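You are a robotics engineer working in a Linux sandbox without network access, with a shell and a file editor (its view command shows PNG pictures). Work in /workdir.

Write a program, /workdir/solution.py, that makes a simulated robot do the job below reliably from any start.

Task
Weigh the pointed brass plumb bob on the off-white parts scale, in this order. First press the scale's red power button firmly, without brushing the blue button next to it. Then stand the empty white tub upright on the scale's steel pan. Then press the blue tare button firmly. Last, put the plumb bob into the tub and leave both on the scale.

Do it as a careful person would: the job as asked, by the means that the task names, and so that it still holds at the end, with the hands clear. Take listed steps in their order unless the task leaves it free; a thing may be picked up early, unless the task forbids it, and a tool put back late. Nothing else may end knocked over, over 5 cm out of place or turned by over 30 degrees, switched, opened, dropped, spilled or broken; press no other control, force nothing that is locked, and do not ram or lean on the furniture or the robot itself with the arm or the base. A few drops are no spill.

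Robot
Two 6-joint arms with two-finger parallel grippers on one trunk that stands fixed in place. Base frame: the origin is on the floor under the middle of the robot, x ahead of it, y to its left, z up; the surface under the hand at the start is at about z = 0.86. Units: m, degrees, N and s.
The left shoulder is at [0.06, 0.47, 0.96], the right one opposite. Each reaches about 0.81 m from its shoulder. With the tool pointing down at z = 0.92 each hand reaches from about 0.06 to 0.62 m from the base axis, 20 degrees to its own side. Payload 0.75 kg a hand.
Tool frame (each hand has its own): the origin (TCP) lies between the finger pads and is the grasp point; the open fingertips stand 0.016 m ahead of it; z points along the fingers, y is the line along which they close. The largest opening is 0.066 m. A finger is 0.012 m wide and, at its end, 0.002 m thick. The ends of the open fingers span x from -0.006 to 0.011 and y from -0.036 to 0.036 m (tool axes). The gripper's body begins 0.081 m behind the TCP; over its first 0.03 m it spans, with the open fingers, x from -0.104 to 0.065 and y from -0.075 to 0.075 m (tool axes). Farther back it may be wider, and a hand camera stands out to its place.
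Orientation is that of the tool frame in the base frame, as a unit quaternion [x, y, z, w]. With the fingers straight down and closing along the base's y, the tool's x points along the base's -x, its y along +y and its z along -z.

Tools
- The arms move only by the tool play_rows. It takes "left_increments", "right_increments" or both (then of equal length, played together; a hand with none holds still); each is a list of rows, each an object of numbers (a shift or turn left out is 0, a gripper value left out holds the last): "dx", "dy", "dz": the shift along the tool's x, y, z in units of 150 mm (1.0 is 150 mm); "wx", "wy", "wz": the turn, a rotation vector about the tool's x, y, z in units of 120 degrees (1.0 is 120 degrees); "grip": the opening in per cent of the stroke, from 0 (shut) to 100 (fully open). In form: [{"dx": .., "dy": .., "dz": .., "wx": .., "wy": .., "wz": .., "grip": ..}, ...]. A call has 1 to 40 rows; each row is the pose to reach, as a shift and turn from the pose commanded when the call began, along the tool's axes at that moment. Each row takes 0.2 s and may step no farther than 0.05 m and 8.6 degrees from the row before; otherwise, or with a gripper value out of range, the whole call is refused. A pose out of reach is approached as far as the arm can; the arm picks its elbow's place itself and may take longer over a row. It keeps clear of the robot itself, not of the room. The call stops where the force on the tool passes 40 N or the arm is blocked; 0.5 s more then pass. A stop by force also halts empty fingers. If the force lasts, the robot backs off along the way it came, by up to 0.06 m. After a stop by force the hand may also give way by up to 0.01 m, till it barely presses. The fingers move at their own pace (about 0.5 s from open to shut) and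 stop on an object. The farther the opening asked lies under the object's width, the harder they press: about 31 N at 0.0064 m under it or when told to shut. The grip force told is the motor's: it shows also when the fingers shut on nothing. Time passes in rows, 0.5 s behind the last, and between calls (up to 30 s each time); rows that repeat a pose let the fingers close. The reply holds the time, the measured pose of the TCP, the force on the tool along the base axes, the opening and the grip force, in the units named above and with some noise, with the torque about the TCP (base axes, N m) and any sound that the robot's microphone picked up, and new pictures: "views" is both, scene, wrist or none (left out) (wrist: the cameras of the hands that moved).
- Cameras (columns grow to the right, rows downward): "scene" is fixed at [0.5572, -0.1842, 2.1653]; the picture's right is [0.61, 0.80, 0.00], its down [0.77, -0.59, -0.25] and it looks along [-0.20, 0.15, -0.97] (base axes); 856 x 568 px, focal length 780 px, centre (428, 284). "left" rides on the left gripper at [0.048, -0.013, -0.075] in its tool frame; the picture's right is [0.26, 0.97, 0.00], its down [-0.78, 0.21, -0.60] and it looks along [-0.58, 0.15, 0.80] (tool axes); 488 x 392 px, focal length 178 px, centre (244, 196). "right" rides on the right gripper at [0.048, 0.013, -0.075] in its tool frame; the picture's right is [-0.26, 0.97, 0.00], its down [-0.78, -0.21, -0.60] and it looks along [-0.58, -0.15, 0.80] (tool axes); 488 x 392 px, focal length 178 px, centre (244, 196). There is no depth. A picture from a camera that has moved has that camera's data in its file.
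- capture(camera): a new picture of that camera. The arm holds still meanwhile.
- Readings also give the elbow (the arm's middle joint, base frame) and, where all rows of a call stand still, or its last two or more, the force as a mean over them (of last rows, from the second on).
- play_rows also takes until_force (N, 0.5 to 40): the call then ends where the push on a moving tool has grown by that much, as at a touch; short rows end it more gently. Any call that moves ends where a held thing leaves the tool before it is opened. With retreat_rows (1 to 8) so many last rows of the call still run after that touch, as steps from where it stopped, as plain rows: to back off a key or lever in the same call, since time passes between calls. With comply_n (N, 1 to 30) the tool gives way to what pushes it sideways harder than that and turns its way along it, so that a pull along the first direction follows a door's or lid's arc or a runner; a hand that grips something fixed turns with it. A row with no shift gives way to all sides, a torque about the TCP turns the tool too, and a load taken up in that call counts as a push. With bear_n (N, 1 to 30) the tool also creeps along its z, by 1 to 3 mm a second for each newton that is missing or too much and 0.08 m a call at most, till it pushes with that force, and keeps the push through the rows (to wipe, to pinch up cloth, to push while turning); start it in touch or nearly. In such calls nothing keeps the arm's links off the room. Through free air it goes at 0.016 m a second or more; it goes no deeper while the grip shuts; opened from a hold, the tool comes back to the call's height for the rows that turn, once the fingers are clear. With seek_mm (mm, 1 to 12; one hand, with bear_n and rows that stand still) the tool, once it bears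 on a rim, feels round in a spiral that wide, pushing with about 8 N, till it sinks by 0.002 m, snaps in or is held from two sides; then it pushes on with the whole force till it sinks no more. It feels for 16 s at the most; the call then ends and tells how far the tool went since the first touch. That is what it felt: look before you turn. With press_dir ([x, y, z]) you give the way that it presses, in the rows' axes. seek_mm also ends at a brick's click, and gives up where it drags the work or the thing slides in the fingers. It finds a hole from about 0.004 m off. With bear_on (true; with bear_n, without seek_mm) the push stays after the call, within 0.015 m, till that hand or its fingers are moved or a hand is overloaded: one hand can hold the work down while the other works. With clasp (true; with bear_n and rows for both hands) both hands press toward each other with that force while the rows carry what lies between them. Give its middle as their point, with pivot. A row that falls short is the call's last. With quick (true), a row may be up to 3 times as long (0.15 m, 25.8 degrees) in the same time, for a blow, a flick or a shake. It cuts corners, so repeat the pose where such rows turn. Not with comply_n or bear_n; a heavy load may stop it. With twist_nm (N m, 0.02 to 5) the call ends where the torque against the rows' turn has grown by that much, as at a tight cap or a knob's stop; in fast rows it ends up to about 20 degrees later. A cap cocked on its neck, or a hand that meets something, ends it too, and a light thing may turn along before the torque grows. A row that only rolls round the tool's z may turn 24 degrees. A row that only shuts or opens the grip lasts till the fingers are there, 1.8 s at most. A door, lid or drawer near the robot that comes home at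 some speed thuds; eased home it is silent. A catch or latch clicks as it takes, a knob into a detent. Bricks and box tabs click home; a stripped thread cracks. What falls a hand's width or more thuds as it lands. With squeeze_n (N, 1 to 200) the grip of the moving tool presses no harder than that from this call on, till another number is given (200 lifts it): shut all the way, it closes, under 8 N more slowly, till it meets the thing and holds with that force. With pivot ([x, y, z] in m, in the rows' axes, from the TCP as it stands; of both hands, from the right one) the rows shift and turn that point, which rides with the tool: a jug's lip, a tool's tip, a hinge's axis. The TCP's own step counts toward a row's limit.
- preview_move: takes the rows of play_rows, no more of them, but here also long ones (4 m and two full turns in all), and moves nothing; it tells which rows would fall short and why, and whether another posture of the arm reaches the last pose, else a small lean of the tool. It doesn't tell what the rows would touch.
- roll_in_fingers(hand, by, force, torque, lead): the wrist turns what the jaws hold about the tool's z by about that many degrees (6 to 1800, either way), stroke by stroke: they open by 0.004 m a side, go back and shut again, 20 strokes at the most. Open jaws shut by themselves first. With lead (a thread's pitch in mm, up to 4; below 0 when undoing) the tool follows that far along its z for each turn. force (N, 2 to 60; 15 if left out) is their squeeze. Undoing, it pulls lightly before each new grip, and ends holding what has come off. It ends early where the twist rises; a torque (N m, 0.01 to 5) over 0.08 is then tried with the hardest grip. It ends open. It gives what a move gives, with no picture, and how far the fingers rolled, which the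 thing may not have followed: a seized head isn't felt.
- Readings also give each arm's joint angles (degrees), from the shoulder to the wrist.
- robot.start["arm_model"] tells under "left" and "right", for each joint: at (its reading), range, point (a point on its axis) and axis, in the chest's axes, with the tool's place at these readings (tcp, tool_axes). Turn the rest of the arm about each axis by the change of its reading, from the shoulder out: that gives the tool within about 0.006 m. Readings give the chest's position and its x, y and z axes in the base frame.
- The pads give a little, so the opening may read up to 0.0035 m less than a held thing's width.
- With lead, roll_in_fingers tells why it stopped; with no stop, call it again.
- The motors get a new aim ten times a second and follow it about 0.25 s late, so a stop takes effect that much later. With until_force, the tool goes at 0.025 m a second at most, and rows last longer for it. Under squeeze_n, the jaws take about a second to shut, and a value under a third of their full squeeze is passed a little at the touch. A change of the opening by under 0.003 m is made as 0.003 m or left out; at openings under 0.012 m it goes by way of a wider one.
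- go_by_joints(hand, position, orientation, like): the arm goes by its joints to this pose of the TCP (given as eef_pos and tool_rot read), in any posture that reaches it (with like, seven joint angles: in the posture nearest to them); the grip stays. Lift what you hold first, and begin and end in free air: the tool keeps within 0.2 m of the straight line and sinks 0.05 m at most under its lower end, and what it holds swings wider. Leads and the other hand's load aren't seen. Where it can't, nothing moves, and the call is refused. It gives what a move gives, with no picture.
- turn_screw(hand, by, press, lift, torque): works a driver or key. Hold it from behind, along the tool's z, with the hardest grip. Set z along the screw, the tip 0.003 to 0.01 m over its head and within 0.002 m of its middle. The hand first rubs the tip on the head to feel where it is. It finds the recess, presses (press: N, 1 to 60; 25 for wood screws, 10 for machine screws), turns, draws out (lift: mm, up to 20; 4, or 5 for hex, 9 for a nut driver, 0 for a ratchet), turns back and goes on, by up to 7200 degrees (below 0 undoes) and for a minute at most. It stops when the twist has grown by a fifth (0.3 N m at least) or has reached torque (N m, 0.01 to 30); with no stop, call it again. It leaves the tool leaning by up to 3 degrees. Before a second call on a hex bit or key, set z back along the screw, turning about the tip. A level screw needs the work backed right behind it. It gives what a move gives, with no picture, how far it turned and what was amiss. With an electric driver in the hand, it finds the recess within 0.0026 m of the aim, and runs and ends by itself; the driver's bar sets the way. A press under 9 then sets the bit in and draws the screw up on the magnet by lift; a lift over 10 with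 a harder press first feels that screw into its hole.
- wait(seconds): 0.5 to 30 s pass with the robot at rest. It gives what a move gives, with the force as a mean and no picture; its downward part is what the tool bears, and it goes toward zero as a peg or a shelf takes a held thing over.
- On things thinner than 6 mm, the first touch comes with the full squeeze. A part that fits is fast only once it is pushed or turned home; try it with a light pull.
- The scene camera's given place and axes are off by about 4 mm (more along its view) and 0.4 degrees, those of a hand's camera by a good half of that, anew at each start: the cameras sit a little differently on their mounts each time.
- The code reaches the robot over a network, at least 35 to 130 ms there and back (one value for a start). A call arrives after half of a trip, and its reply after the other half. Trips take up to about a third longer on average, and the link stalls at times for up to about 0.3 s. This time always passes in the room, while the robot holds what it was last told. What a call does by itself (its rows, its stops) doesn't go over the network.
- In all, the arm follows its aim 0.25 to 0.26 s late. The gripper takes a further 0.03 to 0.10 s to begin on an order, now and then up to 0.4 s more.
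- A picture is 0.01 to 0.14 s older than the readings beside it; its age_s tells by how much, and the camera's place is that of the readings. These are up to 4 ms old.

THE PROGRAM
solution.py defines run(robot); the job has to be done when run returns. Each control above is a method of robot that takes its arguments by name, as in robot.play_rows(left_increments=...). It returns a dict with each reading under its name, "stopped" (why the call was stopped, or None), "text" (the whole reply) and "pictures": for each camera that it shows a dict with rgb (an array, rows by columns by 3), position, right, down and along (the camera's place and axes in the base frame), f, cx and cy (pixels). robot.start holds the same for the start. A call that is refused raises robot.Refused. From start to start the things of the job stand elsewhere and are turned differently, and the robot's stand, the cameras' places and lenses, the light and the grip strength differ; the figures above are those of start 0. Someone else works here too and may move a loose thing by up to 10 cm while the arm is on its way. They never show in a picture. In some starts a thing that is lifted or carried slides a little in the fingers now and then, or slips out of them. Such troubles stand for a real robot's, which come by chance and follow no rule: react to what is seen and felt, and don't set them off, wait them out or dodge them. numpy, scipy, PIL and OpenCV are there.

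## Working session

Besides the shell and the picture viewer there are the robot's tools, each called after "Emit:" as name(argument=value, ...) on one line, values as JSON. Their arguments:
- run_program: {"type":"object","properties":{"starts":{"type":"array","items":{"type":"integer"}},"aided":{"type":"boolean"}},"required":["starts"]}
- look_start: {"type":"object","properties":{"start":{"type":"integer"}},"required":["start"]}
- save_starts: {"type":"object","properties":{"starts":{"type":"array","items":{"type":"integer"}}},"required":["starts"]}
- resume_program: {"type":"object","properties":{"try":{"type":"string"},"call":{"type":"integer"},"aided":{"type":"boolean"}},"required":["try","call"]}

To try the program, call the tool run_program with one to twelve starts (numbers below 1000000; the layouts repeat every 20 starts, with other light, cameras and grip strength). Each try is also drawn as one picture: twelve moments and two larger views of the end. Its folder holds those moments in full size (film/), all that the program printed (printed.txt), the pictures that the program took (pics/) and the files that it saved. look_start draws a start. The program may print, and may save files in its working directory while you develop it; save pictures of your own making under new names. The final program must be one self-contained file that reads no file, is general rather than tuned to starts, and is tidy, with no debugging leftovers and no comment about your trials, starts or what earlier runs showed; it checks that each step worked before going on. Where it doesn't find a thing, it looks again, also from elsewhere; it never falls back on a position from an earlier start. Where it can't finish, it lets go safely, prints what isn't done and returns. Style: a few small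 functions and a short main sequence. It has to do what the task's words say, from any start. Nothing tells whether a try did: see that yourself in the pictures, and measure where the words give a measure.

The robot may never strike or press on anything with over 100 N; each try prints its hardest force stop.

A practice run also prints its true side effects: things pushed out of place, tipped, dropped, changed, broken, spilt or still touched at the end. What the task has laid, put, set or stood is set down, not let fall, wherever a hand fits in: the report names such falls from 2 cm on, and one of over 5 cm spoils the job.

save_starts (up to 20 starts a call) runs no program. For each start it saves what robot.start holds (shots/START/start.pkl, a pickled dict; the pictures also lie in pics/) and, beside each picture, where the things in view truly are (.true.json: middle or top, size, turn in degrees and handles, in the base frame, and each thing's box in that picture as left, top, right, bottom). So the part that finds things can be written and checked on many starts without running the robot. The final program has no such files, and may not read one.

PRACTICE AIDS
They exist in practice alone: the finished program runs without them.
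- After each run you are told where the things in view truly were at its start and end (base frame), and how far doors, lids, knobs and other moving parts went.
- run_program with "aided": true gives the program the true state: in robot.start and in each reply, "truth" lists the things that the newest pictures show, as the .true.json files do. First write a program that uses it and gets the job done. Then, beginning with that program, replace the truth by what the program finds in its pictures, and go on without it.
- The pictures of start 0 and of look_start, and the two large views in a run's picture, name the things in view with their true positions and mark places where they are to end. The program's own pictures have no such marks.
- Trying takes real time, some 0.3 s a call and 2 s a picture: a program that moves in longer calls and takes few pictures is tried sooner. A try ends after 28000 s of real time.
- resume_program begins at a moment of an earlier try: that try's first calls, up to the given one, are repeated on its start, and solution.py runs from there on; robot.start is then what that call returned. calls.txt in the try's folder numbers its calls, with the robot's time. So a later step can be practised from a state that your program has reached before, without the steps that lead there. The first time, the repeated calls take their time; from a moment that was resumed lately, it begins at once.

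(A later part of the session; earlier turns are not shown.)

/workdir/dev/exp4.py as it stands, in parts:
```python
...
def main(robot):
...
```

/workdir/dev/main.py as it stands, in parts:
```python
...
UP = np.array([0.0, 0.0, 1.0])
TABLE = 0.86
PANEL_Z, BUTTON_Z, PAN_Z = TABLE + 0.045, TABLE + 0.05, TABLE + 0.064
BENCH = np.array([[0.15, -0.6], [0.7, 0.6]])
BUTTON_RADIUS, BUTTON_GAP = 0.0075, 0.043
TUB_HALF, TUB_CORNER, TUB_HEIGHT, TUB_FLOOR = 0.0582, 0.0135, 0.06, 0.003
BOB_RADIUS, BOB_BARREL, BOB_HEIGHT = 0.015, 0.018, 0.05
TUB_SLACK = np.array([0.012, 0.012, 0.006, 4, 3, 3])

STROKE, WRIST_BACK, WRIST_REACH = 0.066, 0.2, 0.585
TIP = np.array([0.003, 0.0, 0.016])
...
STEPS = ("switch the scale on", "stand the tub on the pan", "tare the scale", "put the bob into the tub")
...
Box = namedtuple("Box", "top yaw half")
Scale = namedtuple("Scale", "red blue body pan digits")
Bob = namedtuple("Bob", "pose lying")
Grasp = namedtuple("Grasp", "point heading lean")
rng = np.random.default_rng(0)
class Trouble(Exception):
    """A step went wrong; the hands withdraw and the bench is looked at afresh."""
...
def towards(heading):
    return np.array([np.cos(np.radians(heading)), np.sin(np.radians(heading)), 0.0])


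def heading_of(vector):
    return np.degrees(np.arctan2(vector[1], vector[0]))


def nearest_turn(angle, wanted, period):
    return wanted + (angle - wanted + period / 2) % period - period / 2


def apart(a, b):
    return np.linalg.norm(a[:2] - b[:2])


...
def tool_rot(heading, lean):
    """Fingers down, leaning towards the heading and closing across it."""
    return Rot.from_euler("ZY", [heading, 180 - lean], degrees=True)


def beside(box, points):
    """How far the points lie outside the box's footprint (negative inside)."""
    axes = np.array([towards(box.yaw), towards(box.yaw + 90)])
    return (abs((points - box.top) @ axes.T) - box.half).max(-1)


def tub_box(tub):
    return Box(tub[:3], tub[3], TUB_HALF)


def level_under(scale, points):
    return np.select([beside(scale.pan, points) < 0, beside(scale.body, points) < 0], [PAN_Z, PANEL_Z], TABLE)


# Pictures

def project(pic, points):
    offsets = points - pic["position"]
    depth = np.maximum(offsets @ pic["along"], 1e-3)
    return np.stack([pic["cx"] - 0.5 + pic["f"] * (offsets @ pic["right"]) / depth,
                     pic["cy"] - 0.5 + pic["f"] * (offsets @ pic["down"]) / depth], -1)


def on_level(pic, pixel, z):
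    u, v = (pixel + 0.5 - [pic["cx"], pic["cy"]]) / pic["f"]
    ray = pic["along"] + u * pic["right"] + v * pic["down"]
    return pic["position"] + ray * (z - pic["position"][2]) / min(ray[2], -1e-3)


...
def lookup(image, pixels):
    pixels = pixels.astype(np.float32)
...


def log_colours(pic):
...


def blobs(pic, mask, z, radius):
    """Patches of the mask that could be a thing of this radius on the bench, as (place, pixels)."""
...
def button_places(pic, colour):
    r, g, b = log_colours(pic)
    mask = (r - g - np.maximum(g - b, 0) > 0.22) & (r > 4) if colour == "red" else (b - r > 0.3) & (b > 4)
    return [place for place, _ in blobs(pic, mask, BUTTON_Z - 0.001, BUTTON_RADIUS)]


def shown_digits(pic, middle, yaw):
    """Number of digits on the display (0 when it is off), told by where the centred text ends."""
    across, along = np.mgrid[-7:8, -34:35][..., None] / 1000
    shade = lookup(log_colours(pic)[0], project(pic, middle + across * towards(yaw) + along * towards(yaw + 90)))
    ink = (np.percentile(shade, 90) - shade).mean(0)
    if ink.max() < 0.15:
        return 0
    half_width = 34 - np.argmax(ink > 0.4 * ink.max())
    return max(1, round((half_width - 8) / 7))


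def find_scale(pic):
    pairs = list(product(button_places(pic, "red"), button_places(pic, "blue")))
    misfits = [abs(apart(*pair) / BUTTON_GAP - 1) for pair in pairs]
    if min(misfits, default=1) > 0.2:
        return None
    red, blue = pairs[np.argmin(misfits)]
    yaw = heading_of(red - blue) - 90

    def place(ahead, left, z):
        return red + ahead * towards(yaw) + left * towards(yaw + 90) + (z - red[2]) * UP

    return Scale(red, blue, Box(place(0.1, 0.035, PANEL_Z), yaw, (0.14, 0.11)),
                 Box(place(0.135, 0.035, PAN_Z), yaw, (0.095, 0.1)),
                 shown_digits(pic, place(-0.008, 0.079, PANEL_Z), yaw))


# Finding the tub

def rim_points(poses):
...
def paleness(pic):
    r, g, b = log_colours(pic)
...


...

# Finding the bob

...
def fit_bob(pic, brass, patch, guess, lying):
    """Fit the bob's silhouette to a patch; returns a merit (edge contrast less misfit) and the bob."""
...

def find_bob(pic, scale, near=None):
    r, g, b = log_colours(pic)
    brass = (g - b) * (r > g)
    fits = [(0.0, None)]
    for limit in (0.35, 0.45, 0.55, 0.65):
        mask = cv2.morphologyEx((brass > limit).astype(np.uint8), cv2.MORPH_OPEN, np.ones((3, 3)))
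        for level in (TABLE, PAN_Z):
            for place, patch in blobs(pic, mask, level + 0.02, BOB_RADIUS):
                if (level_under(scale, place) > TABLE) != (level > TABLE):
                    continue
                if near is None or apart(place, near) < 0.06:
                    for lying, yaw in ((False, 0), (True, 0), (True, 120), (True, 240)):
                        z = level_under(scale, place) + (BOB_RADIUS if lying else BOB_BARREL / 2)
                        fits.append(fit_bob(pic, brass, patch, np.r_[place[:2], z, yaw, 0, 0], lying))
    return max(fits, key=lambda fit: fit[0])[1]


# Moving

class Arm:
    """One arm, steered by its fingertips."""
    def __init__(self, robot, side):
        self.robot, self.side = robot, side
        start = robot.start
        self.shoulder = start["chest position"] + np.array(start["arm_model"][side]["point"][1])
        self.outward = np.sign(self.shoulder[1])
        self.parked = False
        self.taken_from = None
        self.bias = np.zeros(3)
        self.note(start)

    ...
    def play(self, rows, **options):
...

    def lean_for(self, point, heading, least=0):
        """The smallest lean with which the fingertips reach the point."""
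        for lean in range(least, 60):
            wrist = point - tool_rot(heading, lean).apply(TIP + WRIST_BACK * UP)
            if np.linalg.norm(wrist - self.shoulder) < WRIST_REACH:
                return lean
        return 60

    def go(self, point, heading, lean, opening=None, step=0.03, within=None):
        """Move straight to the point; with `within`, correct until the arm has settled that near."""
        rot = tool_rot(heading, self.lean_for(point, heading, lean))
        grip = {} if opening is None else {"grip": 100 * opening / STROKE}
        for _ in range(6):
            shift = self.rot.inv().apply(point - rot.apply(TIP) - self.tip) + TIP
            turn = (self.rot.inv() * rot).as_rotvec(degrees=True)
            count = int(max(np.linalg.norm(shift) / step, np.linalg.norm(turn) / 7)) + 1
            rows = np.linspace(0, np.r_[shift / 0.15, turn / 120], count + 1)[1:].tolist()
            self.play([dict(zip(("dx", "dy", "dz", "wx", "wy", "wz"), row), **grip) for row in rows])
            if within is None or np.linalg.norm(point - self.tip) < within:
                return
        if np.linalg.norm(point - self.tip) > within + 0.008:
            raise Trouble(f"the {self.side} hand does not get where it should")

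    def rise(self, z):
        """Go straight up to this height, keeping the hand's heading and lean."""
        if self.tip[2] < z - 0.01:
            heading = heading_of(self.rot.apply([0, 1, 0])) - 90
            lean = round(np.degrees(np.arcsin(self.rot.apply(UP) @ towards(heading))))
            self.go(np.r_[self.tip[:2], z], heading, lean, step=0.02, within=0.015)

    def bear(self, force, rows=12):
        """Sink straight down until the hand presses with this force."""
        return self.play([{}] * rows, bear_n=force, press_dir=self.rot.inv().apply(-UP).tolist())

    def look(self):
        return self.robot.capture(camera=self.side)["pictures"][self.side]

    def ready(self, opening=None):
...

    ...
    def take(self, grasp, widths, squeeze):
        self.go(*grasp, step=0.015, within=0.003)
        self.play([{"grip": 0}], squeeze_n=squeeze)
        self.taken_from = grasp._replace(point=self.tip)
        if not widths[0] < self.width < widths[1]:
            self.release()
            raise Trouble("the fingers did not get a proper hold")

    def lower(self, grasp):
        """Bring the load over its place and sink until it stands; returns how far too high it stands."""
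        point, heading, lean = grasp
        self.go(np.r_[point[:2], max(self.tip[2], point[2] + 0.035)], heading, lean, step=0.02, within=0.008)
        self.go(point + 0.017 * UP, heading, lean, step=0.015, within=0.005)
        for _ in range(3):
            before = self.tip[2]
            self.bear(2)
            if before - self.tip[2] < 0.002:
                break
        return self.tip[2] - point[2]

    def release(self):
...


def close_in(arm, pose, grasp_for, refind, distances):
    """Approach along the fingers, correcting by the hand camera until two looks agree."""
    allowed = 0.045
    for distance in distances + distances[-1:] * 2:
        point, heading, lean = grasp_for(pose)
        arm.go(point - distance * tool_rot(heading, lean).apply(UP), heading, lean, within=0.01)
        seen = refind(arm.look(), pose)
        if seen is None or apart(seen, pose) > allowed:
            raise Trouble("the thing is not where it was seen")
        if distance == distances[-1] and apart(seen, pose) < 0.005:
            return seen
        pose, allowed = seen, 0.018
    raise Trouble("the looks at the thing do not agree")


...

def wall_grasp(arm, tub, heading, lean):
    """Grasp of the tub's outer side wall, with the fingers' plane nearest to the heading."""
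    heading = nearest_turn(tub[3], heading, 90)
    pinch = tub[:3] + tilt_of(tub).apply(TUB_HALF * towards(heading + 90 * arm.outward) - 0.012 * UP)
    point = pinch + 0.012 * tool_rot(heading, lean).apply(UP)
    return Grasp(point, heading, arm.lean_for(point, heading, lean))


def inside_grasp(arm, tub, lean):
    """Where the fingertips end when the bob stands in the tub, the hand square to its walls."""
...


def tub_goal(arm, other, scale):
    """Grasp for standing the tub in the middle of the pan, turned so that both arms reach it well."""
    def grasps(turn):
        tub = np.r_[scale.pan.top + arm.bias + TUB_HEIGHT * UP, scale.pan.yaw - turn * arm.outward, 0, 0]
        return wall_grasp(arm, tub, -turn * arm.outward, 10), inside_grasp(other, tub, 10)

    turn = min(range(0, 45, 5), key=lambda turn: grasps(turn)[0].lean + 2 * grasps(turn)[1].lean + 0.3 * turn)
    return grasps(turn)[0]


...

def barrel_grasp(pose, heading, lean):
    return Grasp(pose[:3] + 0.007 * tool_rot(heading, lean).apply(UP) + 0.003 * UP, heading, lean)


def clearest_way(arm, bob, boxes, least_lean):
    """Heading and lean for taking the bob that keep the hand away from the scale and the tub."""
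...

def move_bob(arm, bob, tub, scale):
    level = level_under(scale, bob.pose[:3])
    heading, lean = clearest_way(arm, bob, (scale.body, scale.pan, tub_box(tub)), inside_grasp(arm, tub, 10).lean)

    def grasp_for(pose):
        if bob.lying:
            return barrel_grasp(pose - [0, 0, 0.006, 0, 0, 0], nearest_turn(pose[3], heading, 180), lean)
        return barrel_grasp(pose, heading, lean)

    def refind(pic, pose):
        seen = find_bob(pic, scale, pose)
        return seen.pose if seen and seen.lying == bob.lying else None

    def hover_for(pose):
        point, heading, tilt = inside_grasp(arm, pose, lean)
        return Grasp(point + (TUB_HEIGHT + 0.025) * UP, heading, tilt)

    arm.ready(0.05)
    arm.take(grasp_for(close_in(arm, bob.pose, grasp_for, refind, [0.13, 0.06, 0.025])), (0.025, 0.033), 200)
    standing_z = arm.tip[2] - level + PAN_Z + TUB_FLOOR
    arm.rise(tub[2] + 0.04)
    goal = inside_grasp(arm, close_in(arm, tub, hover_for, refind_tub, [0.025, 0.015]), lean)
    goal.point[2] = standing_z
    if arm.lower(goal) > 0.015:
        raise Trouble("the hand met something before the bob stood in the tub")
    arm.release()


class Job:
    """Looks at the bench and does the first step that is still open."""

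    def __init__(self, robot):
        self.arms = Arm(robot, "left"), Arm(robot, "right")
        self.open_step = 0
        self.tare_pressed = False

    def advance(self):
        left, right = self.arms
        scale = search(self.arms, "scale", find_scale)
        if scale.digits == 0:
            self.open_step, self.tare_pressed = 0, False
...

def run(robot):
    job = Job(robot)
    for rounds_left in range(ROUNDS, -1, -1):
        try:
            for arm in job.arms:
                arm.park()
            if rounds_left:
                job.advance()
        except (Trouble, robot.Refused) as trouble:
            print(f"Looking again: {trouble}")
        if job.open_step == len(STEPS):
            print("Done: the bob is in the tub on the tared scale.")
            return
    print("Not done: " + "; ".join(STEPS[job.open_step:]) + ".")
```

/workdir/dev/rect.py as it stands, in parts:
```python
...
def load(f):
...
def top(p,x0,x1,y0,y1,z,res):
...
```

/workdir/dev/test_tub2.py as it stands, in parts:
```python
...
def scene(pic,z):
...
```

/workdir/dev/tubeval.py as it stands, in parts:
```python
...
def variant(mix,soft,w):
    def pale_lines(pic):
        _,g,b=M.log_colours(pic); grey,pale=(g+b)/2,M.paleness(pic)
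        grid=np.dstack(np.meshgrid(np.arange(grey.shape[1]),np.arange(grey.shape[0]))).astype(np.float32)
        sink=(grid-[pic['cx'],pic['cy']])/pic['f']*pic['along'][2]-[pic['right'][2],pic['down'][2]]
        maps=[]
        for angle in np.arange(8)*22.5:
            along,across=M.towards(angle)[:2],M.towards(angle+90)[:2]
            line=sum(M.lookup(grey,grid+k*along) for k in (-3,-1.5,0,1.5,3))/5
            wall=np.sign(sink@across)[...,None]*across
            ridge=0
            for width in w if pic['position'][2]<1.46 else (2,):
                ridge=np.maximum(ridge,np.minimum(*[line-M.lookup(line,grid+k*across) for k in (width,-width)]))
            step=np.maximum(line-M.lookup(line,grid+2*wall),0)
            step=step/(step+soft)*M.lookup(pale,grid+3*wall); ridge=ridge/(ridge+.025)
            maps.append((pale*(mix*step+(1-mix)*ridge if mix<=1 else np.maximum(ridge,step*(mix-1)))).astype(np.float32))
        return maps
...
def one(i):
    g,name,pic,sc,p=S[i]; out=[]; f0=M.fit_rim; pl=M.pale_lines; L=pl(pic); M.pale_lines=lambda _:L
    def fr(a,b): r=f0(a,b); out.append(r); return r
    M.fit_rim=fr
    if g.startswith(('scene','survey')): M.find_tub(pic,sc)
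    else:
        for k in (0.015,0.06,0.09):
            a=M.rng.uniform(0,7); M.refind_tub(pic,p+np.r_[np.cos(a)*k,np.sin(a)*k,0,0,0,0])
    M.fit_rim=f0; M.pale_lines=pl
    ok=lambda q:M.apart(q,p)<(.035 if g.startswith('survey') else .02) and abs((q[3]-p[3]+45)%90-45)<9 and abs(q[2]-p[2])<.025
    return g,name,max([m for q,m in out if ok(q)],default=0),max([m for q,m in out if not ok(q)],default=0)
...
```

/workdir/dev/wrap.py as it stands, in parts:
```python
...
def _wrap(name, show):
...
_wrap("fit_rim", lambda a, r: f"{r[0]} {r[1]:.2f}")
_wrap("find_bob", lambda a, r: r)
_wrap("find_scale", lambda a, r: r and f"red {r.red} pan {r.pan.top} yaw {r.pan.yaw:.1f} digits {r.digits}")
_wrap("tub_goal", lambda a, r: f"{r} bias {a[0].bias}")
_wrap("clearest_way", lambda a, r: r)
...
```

View /workdir/pics/v.png

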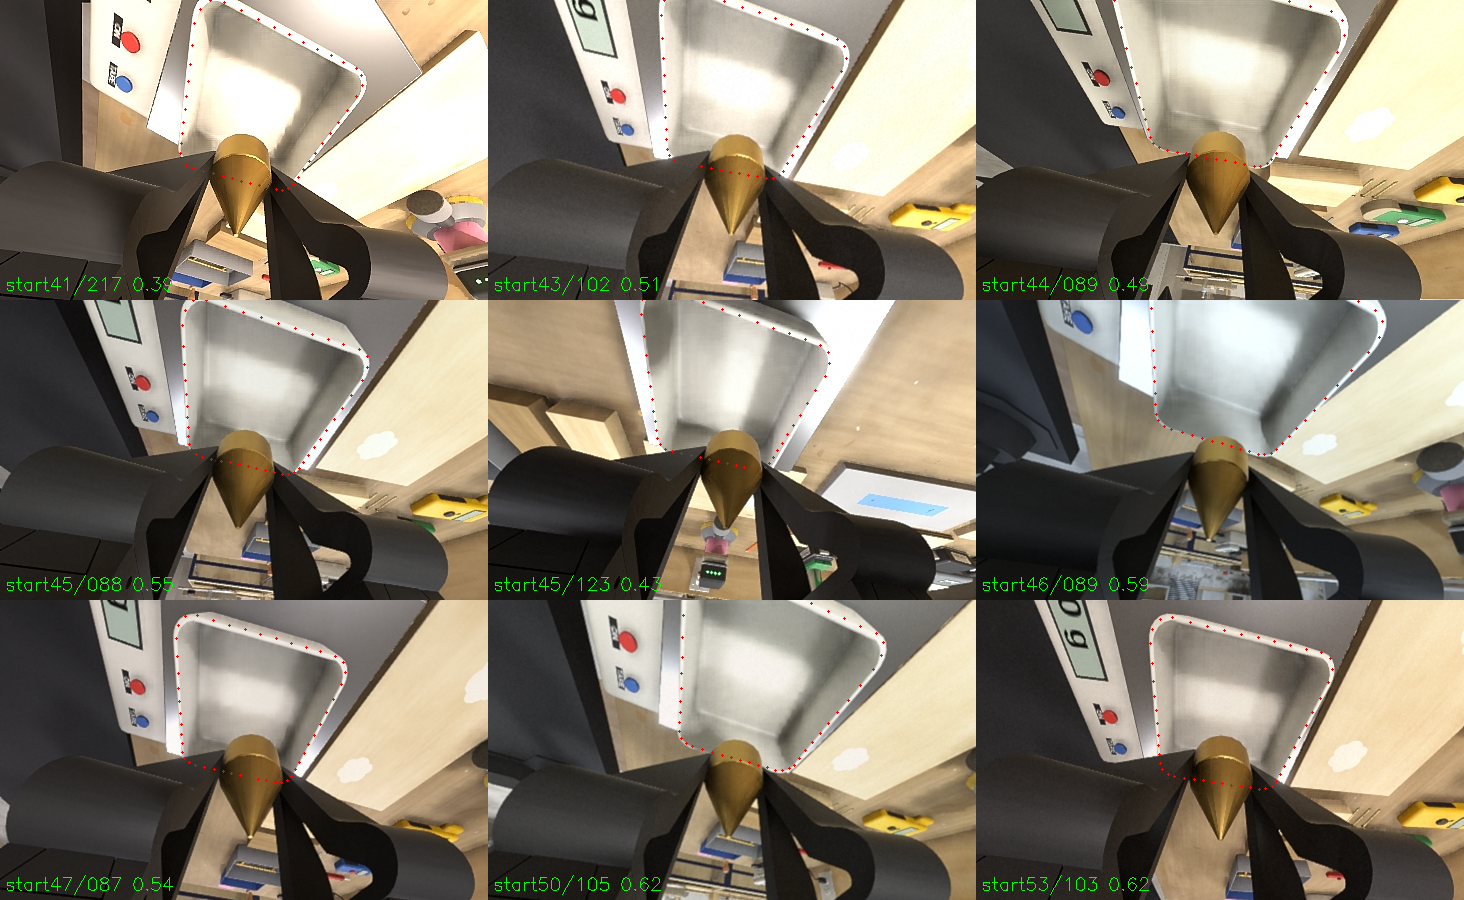

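```bash
cd /workdir; cp dev/main.py dev/main_v1.py; python3 - <<'E'
s=open('dev/main.py').read()
def between(a,b,new):
    global s
    i=s.index(a); j=s.index(b,i); s=s[:i]+new+s[j:]
def sub(a,b):
    global s
    assert s.count(a)==1,a; s=s.replace(a,b)

between('def level_under(','# Pictures','''def level_below(z):
    return min(LEVELS, key=lambda level: abs(z - level))


''')
sub('''PANEL_Z, BUTTON_Z, PAN_Z = TABLE + 0.045, TABLE + 0.05, TABLE + 0.064
BENCH = np.array([[0.15, -0.6], [0.7, 0.6]])
''','''PANEL_Z, BUTTON_Z, PAN_Z = TABLE + 0.045, TABLE + 0.049, TABLE + 0.064
LEVELS = (TABLE, PANEL_Z, PAN_Z)
BENCH = np.array([[0.15, -0.6], [0.7, 0.6]])
LOOKOUTS = np.array(list(product((0.32, 0.46), (-0.4, -0.2, 0.0, 0.2, 0.4), (PANEL_Z,))))
''')
sub('BUTTON_Z - 0.001','BUTTON_Z')
sub('STROKE, WRIST_BACK, WRIST_REACH = 0.066, 0.2, 0.585','STROKE, WRIST_BACK, WRIST_REACH, MOST_LEAN = 0.066, 0.2, 0.585, 58')
sub('Bob = namedtuple("Bob", "pose lying")','Bob = namedtuple("Bob", "pose lying")')
between('def shown_digits(','# Finding the tub','''def shown_digits(pic, middle, yaw):
    """Number of digits on the display, told by the width of the text: 0 when off, None when unreadable."""
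    across, along = np.mgrid[-6:7, -52:53][..., None] / 1000
    shade = lookup(log_colours(pic)[0], project(pic, middle + across * towards(yaw) + along * towards(yaw + 90)))
    ink = np.percentile(shade[:, 25:-25], 85) - np.percentile(shade, 20, axis=0)
    dark = np.flatnonzero(ink > max(0.35 * ink.max(), 0.1))
    frame_width = np.ptp(dark) if len(dark) else 0
    if not 76 < frame_width < 96:
        return None
    text = dark[abs(dark - (dark[0] + dark[-1]) / 2) < 0.42 * frame_width]
    return max(1, round((86 * np.ptp(text) / frame_width - 19) / 14)) if len(text) > 5 else 0


def find_scale(pic):
    """The scale, placed by its two buttons, if its display can be read."""
    for red, blue in product(button_places(pic, "red"), button_places(pic, "blue")):
        yaw = heading_of(red - blue) - 90
        display, body, pan = (red + ahead * towards(yaw) + left * towards(yaw + 90) + (z - BUTTON_Z) * UP
                              for ahead, left, z in ((-0.008, 0.079, PANEL_Z), (0.1, 0.035, PANEL_Z), (0.135, 0.035, PAN_Z)))
        digits = shown_digits(pic, display, yaw) if abs(apart(red, blue) / BUTTON_GAP - 1) < 0.2 else None
        if digits is not None:
            return Scale(red, blue, Box(body, yaw, (0.14, 0.11)), Box(pan, yaw, (0.095, 0.1)), digits)
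    return None


''')
between('def pale_lines(','# Finding the bob','''def from_afar(pic):
    return pic["position"][2] > TABLE + 0.6


def pale_lines(pic):
    """For eight directions, how much each pixel looks like a rim: a bright line, or the top of a darker wall."""
    _, g, b = log_colours(pic)
    grey, pale = (g + b) / 2, paleness(pic)
    grid = np.dstack(np.meshgrid(np.arange(grey.shape[1]), np.arange(grey.shape[0])))
    downward = (grid - [pic["cx"], pic["cy"]]) / pic["f"] * pic["along"][2] - [pic["right"][2], pic["down"][2]]
    maps = []
    for angle in np.arange(8) * 22.5:
        along, across = towards(angle)[:2], towards(angle + 90)[:2]
        line = sum(lookup(grey, grid + k * along) for k in (-3, -1.5, 0, 1.5, 3)) / 5
        ridge = 0
        for width in (2,) if from_afar(pic) else (2, 4, 6):
            sides = np.maximum(lookup(line, grid + width * across), lookup(line, grid - width * across))
            ridge = np.maximum(ridge, line - sides)
        wall = np.sign(downward @ across)[..., None] * across
        step = np.maximum(line - lookup(line, grid + 2 * wall), 0) * lookup(pale, grid + 3 * wall)
        maps.append(pale * np.maximum(ridge / (ridge + 0.025), 0.8 * step / (step + 0.04)))
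    return maps


def fit_rim(pic, poses):
    """Narrow a cloud of rim poses down, coarse to fine; returns the best and how well it matches."""
    lines, pale = pale_lines(pic), paleness(pic)
    _, g, b = log_colours(pic)
    unhidden = ((g > np.percentile(g, 90) - 1.15) & (g - b < 0.55)).astype(np.float32)
    for coarse in np.repeat([8, 6, 4, 3, 2, 1.5, 1, 0.5], 2):
        blur = coarse * (0.35 if from_afar(pic) else 0.7)
        kernel = np.ones((2 * int(blur) + 1,) * 2)
        stack = np.vstack([cv2.GaussianBlur(cv2.dilate(line, kernel), (0, 0), blur) for line in lines])
        pixels = project(pic, rim_points(poses))
        run_x, run_y = np.moveaxis(np.roll(pixels, -1, 1) - np.roll(pixels, 1, 1), -1, 0)
        way = np.round(np.arctan2(run_y, run_x) * 8 / np.pi) % 8
        seen = lookup(unhidden, pixels)
        hits = seen * lookup(stack, pixels + way[..., None] * [0, len(pale)]) + 0.25 * (1 - seen)
        inside = 0.25 * pixels.mean(1, keepdims=True) + 0.75 * pixels[:, ::3]
        match = hits.mean(1) - 0.5 * lookup(unhidden * (1 - pale), inside).mean(1)
        order = np.argsort(0.0005 * (poses[:, 4:] ** 2).sum(1) - match)[:150]
        best = poses[order]
        spread = TUB_SLACK * coarse * 0.03 * rng.uniform(0.2, 1.5, (2500, 1))
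        poses = np.r_[best, rng.choice(best, 2500) + rng.normal(size=spread.shape) * spread]
    return best[0], match[order[0]]


def find_tub(pic, scale, expected_level):
    """The tub standing on the pan or on the table; it must match better where it is not expected."""
    pale = cv2.blur(paleness(pic), (41, 41) if from_afar(pic) else (25, 25))
    fits = [(None, 0)]
    for level, area in ((PAN_Z, scale.pan.top[:2] + [[-0.09], [0.09]]), (TABLE, BENCH)):
        rim_z = level + TUB_HEIGHT
        poses = rng.uniform([*area[0], rim_z, 0, 0, 0], [*area[1], rim_z, 90, 0, 0], (100000, 6))
        likely = lookup(pale, project(pic, poses[:, :3]).reshape(100, -1, 2)).ravel() > 0.4
        likely &= (beside(scale.body, poses[:, :3]) > 0.03) == (level == TABLE)
        if likely.any():
            tub, match = fit_rim(pic, rng.choice(poses[likely], 20000))
            needed = 0.53 if level == expected_level else 0.68
            fits.append((np.r_[on_level(pic, project(pic, tub[:3]), rim_z), tub[3], 0, 0], match - needed))
    return max(fits, key=lambda fit: fit[1])[0]


def refind_tub(pic, expected, needed=0.45):
    tub, match = fit_rim(pic, expected + rng.normal(size=(8000, 6)) * TUB_SLACK)
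    return tub if match > needed and abs(tub[2] - expected[2]) < 0.025 and np.hypot(*tub[4:]) < 12 else None


''')
between('def find_bob(','# Moving','''def best_bob(pic, possible):
    """The best fitting bob, standing or lying, among the places for which possible(place, level) holds."""
    r, g, b = log_colours(pic)
    brass = (g - b) * (r > g)
    fits = [(0, None)]
    for limit, level in product((0.35, 0.45, 0.55, 0.65), LEVELS):
        mask = cv2.morphologyEx((brass > limit).astype(np.uint8), cv2.MORPH_OPEN, np.ones((3, 3)))
        for place, patch in blobs(pic, mask, level + 0.02, BOB_RADIUS):
            if possible(place, level):
                for lying, yaw in ((False, 0), (True, 0), (True, 120), (True, 240)):
                    z = level + (BOB_RADIUS if lying else BOB_BARREL / 2)
                    fits.append(fit_bob(pic, brass, patch, np.r_[place[:2], z, yaw, 0, 0], lying))
    return max(fits, key=lambda fit: fit[0])[1]


def find_bob(pic, scale):
    def supported(place, level):
        off_body, off_pan = beside(scale.body, place), beside(scale.pan, place)
        return {TABLE: off_body > -0.015, PANEL_Z: off_body < -0.015 and off_pan > 0, PAN_Z: off_pan < 0}[level]

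    return best_bob(pic, supported)


''')
between('    def lean_for(','    def bear(','''    def lean_for(self, point, heading, least=0):
        """The smallest lean with which the fingertips reach the point."""
        for lean in range(least, MOST_LEAN):
            wrist = point - tool_rot(heading, lean).apply(TIP + WRIST_BACK * UP)
            if np.linalg.norm(wrist - self.shoulder) < WRIST_REACH:
                return lean
        return MOST_LEAN

    def go(self, point, heading, lean, opening=None, step=0.03, within=np.inf):
        """Move straight to the point, correcting until the soft joints have settled within this distance."""
        rot = tool_rot(heading, self.lean_for(point, heading, lean))
        grip = {} if opening is None else {"grip": 100 * opening / STROKE}
        for _ in range(6):
            shift = self.rot.inv().apply(point - rot.apply(TIP) - self.tip) + TIP
            turn = (self.rot.inv() * rot).as_rotvec(degrees=True)
            count = int(max(np.linalg.norm(shift) / step, np.linalg.norm(turn) / 7)) + 1
            rows = np.linspace(0, np.r_[shift / 0.15, turn / 120], count + 1)[1:].tolist()
            self.play([dict(zip(("dx", "dy", "dz", "wx", "wy", "wz"), row), **grip) for row in rows])
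            if np.linalg.norm(point - self.tip) < within:
                break

    def settle(self, point, heading, lean, within=0.003):
        """Move slowly and exactly to the point."""
        self.go(point, heading, lean, step=0.015, within=within)
        if np.linalg.norm(point - self.tip) > within + 0.006:
            raise Trouble(f"the {self.side} hand does not get where it should")

    def rise(self, z):
        """Go straight up to this height, keeping the hand's heading and lean."""
        if self.tip[2] < z - 0.01:
            heading = heading_of(self.rot.apply([0, 1, 0])) - 90
            lean = round(np.degrees(np.arcsin(self.rot.apply(UP) @ towards(heading))))
            self.go(np.r_[self.tip[:2], z], heading, lean, step=0.02, within=0.015)

''')
sub('''        self.go(*grasp, step=0.015, within=0.003)
''','''        self.settle(*grasp)
''')
sub("self.go(point + 0.017 * UP, heading, lean, step=0.015, within=0.005)","self.go(point + 0.017 * UP, heading, lean, step=0.015, within=0.005)")
sub("        self.bias = np.zeros(3)\n","")
between('def close_in(','def wall_grasp(','''def close_in(arm, name, pose, grasp_for, refind, distances):
    """Approach along the fingers, correcting by the hand camera until two looks agree."""
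    allowed = 0.05
    for distance in distances + distances[-1:] * 2:
        point, heading, lean = grasp_for(pose)
        if arm.lean_for(point, heading) == MOST_LEAN:
            raise Trouble(f"the {name} is out of reach")
        arm.go(point - distance * tool_rot(heading, lean).apply(UP), heading, lean, within=0.01)
        seen = refind(arm.look(), pose)
        if seen is None or apart(seen, pose) > allowed:
            raise Trouble(f"the {name} is not where it was seen")
        if distance == distances[-1] and apart(seen, pose) < 0.005:
            return seen
        pose, allowed = seen, 0.018
    raise Trouble(f"the looks at the {name} do not agree")


def nearest_arm(arms, place):
    return min(arms, key=lambda arm: apart(arm.shoulder, place))


def views(arms, likely):
    """Pictures of the bench: from the scene camera, then from a hand over the likely place and over all others."""
    for _ in range(2):
        yield arms[0].robot.capture(camera="scene")["pictures"]["scene"]
    for place in [likely, *rng.permutation(LOOKOUTS)]:
        arm = nearest_arm(arms, place)
        if arm.parked:
            park(arms)
            arm.ready(STROKE)
        heading = heading_of(place - arm.shoulder)
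        lean = arm.lean_for(place + 0.05 * UP, heading, 5)
        arm.go(place - 0.19 * tool_rot(heading, lean).apply(UP), heading, lean, step=0.04)
        yield arm.look()


def search(arms, likely, find):
    found = next((thing for thing in map(find, views(arms, likely)) if thing is not None), None)
    park(arms)
    return found


def park(arms):
    for arm in arms:
        arm.park()


# The steps

def press(arm, place, colour):
    """Press a button with the shut fingertips; returns where the hand found it and whether it clicked."""
    heading = heading_of(place - arm.shoulder)
    lean = arm.lean_for(place + 0.02 * UP, heading, 12)

    def refind(pic, guess):
        return min(button_places(pic, colour), key=lambda seen: apart(seen, guess), default=None)

    arm.ready(0)
    button = close_in(arm, colour + " button", place, lambda point: Grasp(point, heading, lean), refind,
                      [0.11, 0.06, 0.035])
    arm.settle(button + 0.018 * UP, heading, lean)
    return button, any("click" in str(arm.bear(force, 15).get("heard")) for force in (12, 25))


''')
between('def tub_goal(','def barrel_grasp(','''def tub_goal(arm, other, pan):
    """Grasp for standing the tub in the middle of the pan, turned so that both arms reach it well."""
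    def grasps(turn):
        tub = np.r_[pan.top + TUB_HEIGHT * UP, pan.yaw - turn * arm.outward, 0, 0]
        return wall_grasp(arm, tub, -turn * arm.outward, 10), inside_grasp(other, tub, 10)

    turn = min(range(0, 45, 5), key=lambda turn: grasps(turn)[0].lean + 2 * grasps(turn)[1].lean + 0.3 * turn)
    return grasps(turn)[0]


def move_tub(arm, other, tub, pan):
    goal = tub_goal(arm, other, pan)
    heading = nearest_turn(tub[3], heading_of(tub[:3] - arm.shoulder) + 10 * arm.outward, 90)

    def grasp_for(pose):
        return wall_grasp(arm, pose, heading, goal.lean)

    arm.ready(0.042)
    seen = close_in(arm, "tub", tub, grasp_for, refind_tub, [0.14, 0.08, 0.045])
    arm.take(grasp_for(seen), (0.001, 0.008), 20)
    goal.point[2] = arm.tip[2] + PAN_Z - level_below(tub[2] - TUB_HEIGHT)
    arm.rise(goal.point[2] + 0.04)
    arm.lower(goal)
    arm.release()


''')
between('def move_bob(','def run(','''def move_bob(arm, bob, tub, scale):
    heading, lean = clearest_way(arm, bob, (scale.body, scale.pan, tub_box(tub)), inside_grasp(arm, tub, 10).lean)

    def grasp_for(pose):
        if bob.lying:
            return barrel_grasp(pose - [0, 0, 0.006, 0, 0, 0], nearest_turn(pose[3], heading, 180), lean)
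        return barrel_grasp(pose, heading, lean)

    def refind(pic, pose):
        seen = best_bob(pic, lambda place, level: apart(place, pose) < 0.06)
        return seen.pose if seen and seen.lying == bob.lying else None

    def hover_for(pose):
        inside = inside_grasp(arm, pose, lean)
        return inside._replace(point=inside.point + (TUB_HEIGHT + 0.015) * UP)

    arm.ready(0.05)
    seen = close_in(arm, "bob", bob.pose, grasp_for, refind, [0.13, 0.06, 0.025])
    arm.take(grasp_for(seen), (0.025, 0.033), 200)
    standing_z = arm.tip[2] - level_below(seen[2] - 0.012) + PAN_Z + TUB_FLOOR
    arm.rise(tub[2] + 0.04)
    tub = close_in(arm, "tub", tub, hover_for, lambda pic, pose: refind_tub(pic, pose, 0.35), [0.03, 0.03])
    goal = inside_grasp(arm, tub, lean)
    goal.point[2] = standing_z
    if arm.lower(goal) > 0.015:
        raise Trouble("the hand met something before the bob stood in the tub")
    arm.release()


class Job:
    """What has been done so far; each advance looks at the bench and does the first step still open."""

    def __init__(self, robot):
        self.left, self.right = self.arms = Arm(robot, "left"), Arm(robot, "right")
        self.open_step = 0
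        self.tare_clicked = False
        self.placings = 0
        self.red_at_hand = None
        self.scale = None

    def find(self, name, likely, finder):
        thing = search(self.arms, likely, finder)
        if thing is None:
            raise Trouble(f"the {name} is nowhere to be seen")
        return thing

    def advance(self):
        likely = self.scale.red if self.scale else LOOKOUTS.mean(0)
        scale = self.scale = self.find("scale", likely, find_scale)
        if scale.digits == 0:
            return self.switch_on()
        self.open_step = max(self.open_step, 1)
        level = PAN_Z if self.tare_clicked or scale.digits > 1 else TABLE
        tub = self.find("tub", scale.pan.top + 0.03 * UP, lambda pic: find_tub(pic, scale, level))
        leeway = 0.045 if self.tare_clicked else min(0.015 + 0.01 * self.placings, 0.045)
        if apart(tub, scale.pan.top) > leeway:
            return self.stand_tub(tub)
        if not self.tare_clicked or (self.open_step == 2 and scale.digits != 1):
            return self.tare()
        return self.load_bob(tub)

    def switch_on(self):
        self.open_step, self.tare_clicked = 0, False
        self.red_at_hand, _ = press(self.right, self.scale.red, "red")

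    def stand_tub(self, tub):
        self.open_step, self.tare_clicked = 1, False
        pan = self.scale.pan
        if tub[1] > pan.top[1] + 0.1:
            move_tub(self.left, self.right, tub, pan)
        else:
            if self.red_at_hand is not None and apart(self.red_at_hand, self.scale.red) < 0.045:
                pan = pan._replace(top=pan.top + self.red_at_hand - self.scale.red)
            move_tub(self.right, self.left, tub, pan)
        self.placings += 1

    def tare(self):
        self.open_step = 2
        _, self.tare_clicked = press(self.right, self.scale.blue, "blue")

    def load_bob(self, tub):
        self.open_step = 3
        bob = search(self.arms, tub[:3] - 0.03 * UP, lambda pic: find_bob(pic, self.scale))
        if bob and beside(tub_box(tub), bob.pose[:3]) > 0:
            move_bob(nearest_arm(self.arms, bob.pose), bob, tub, self.scale)
        elif self.scale.digits >= 3:
            self.open_step = len(STEPS)
        else:
            raise Trouble("the bob is neither on the bench nor weighing on the scale")


''')
sub('''            for arm in job.arms:
                arm.park()
            if rounds_left:''','''            park(job.arms)
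            if rounds_left:''')
open('dev/main.py','w').write(s)
w=open('dev/wrap.py').read()
w=w.replace('_wrap("find_bob"','_wrap("best_bob"').replace('f"{r} bias {a[0].bias}"','r')
open('dev/wrap.py','w').write(w)
e=open('dev/tubeval.py').read().replace("M.find_tub(pic,sc)","M.find_tub(pic,sc,0)")
open('dev/tubeval.py','w').write(e)
E
cat > dev/test_lcd2.py <<'E'
import sys,glob,pickle,collections; sys.path.insert(0,'dev')
import main as M
from rect import load
D=lambda p:(lambda s:'N' if s is None else str(s.digits))(M.find_scale(p))
for d in sorted(glob.glob('runs/00[56]*')): print(d[9:],''.join(D(r['pic']) for r in pickle.load(open(d+'/log.pkl','rb')) if r['tag'] in('scene_start','scene_power','scene_tub','scene_tare','scene_end')),end='  ')
print()
for d in sorted(glob.glob('runs/010*')): print(d[9:],''.join(D(load(f)) for f in sorted(glob.glob(d+'/pics/*scene.png'))[1:14]),end='  ')
print()
for d in ('runs/010_start41','runs/010_start48'): print(d,''.join(D(load(f)) for f in sorted(glob.glob(d+'/pics/*left.png'))[:50]))
for c in ('left','right','scene'): print(c,collections.Counter(D(load(f)) for f in glob.glob(f'shots/*/pics/000_{c}.png')))
E
python3 dev/test_lcd2.py; python3 dev/tubeval.py main
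```

```text
start16 01213  start0 0N21  start10 00000  start13 0N  start14 01213  start2 01213  start3 01N13  start4 0121  start5 01N13  start6 00000  start7 01213  start8 0NNNN  start9 01N13  
start40 01122111333  start41 0112NN1NN1NN1  start43 01122NNNNNNNN  start44 0NN22NNNNNN  start45 0112211111133  start46 01122111333  start47 011NN111333  start48 NNNNNNNNNNNNN  start49 01122111333  start50 0111122111333  start53 0111122111333  start56 0112222222222  
runs/010_start41 0N2NNNNNNNNNNNN1NNNNNNN3N
runs/010_start48 0N0N1NNN1NNN1N1N1N1NNN1N1NNNNN1NNN1N1NNNNNNN1N1NNN
left Counter({'0': 68, 'N': 10, '1': 1, '3': 1})
right Counter({'N': 54, '0': 24, '4': 2})
scene Counter({'0': 46, 'N': 26, '1': 5, '2': 2, '3': 1})
main
  near140       missed 0/13 true 0.70 0.73 0.77 0.78 med 0.81 false 0.54 0.53 0.46 0.44 start16
  near70        missed 0/13 true 0.63 0.64 0.65 0.68 med 0.72 false 0.52 0.48 0.44 0.40 start16
  over          missed 0/30 true 0.50 0.51 0.52 0.52 med 0.61 false 0.48 0.47 0.46 0.45 start43/104
  scene_pan     missed 0/21 true 0.61 0.68 0.69 0.69 med 0.80 false 0.53 0.53 0.52 0.50 start16
  scene_table   missed 0/24 true 0.57 0.76 0.77 0.77 med 0.82 false 0.45 0.45 0.44 0.43 start49
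  survey_left   missed 19/20 true 0.53 med 0.53 false 0.63 0.49 0.49 0.48 shot114
  survey_pan    missed 5/6 true 0.49 med 0.49 false 0.49 0.44 0.43 0.41 start56/120
  survey_right  missed 0/20 true 0.65 0.70 0.72 0.72 med 0.79 false 0.51 0.49 0.48 0.48 shot110
```

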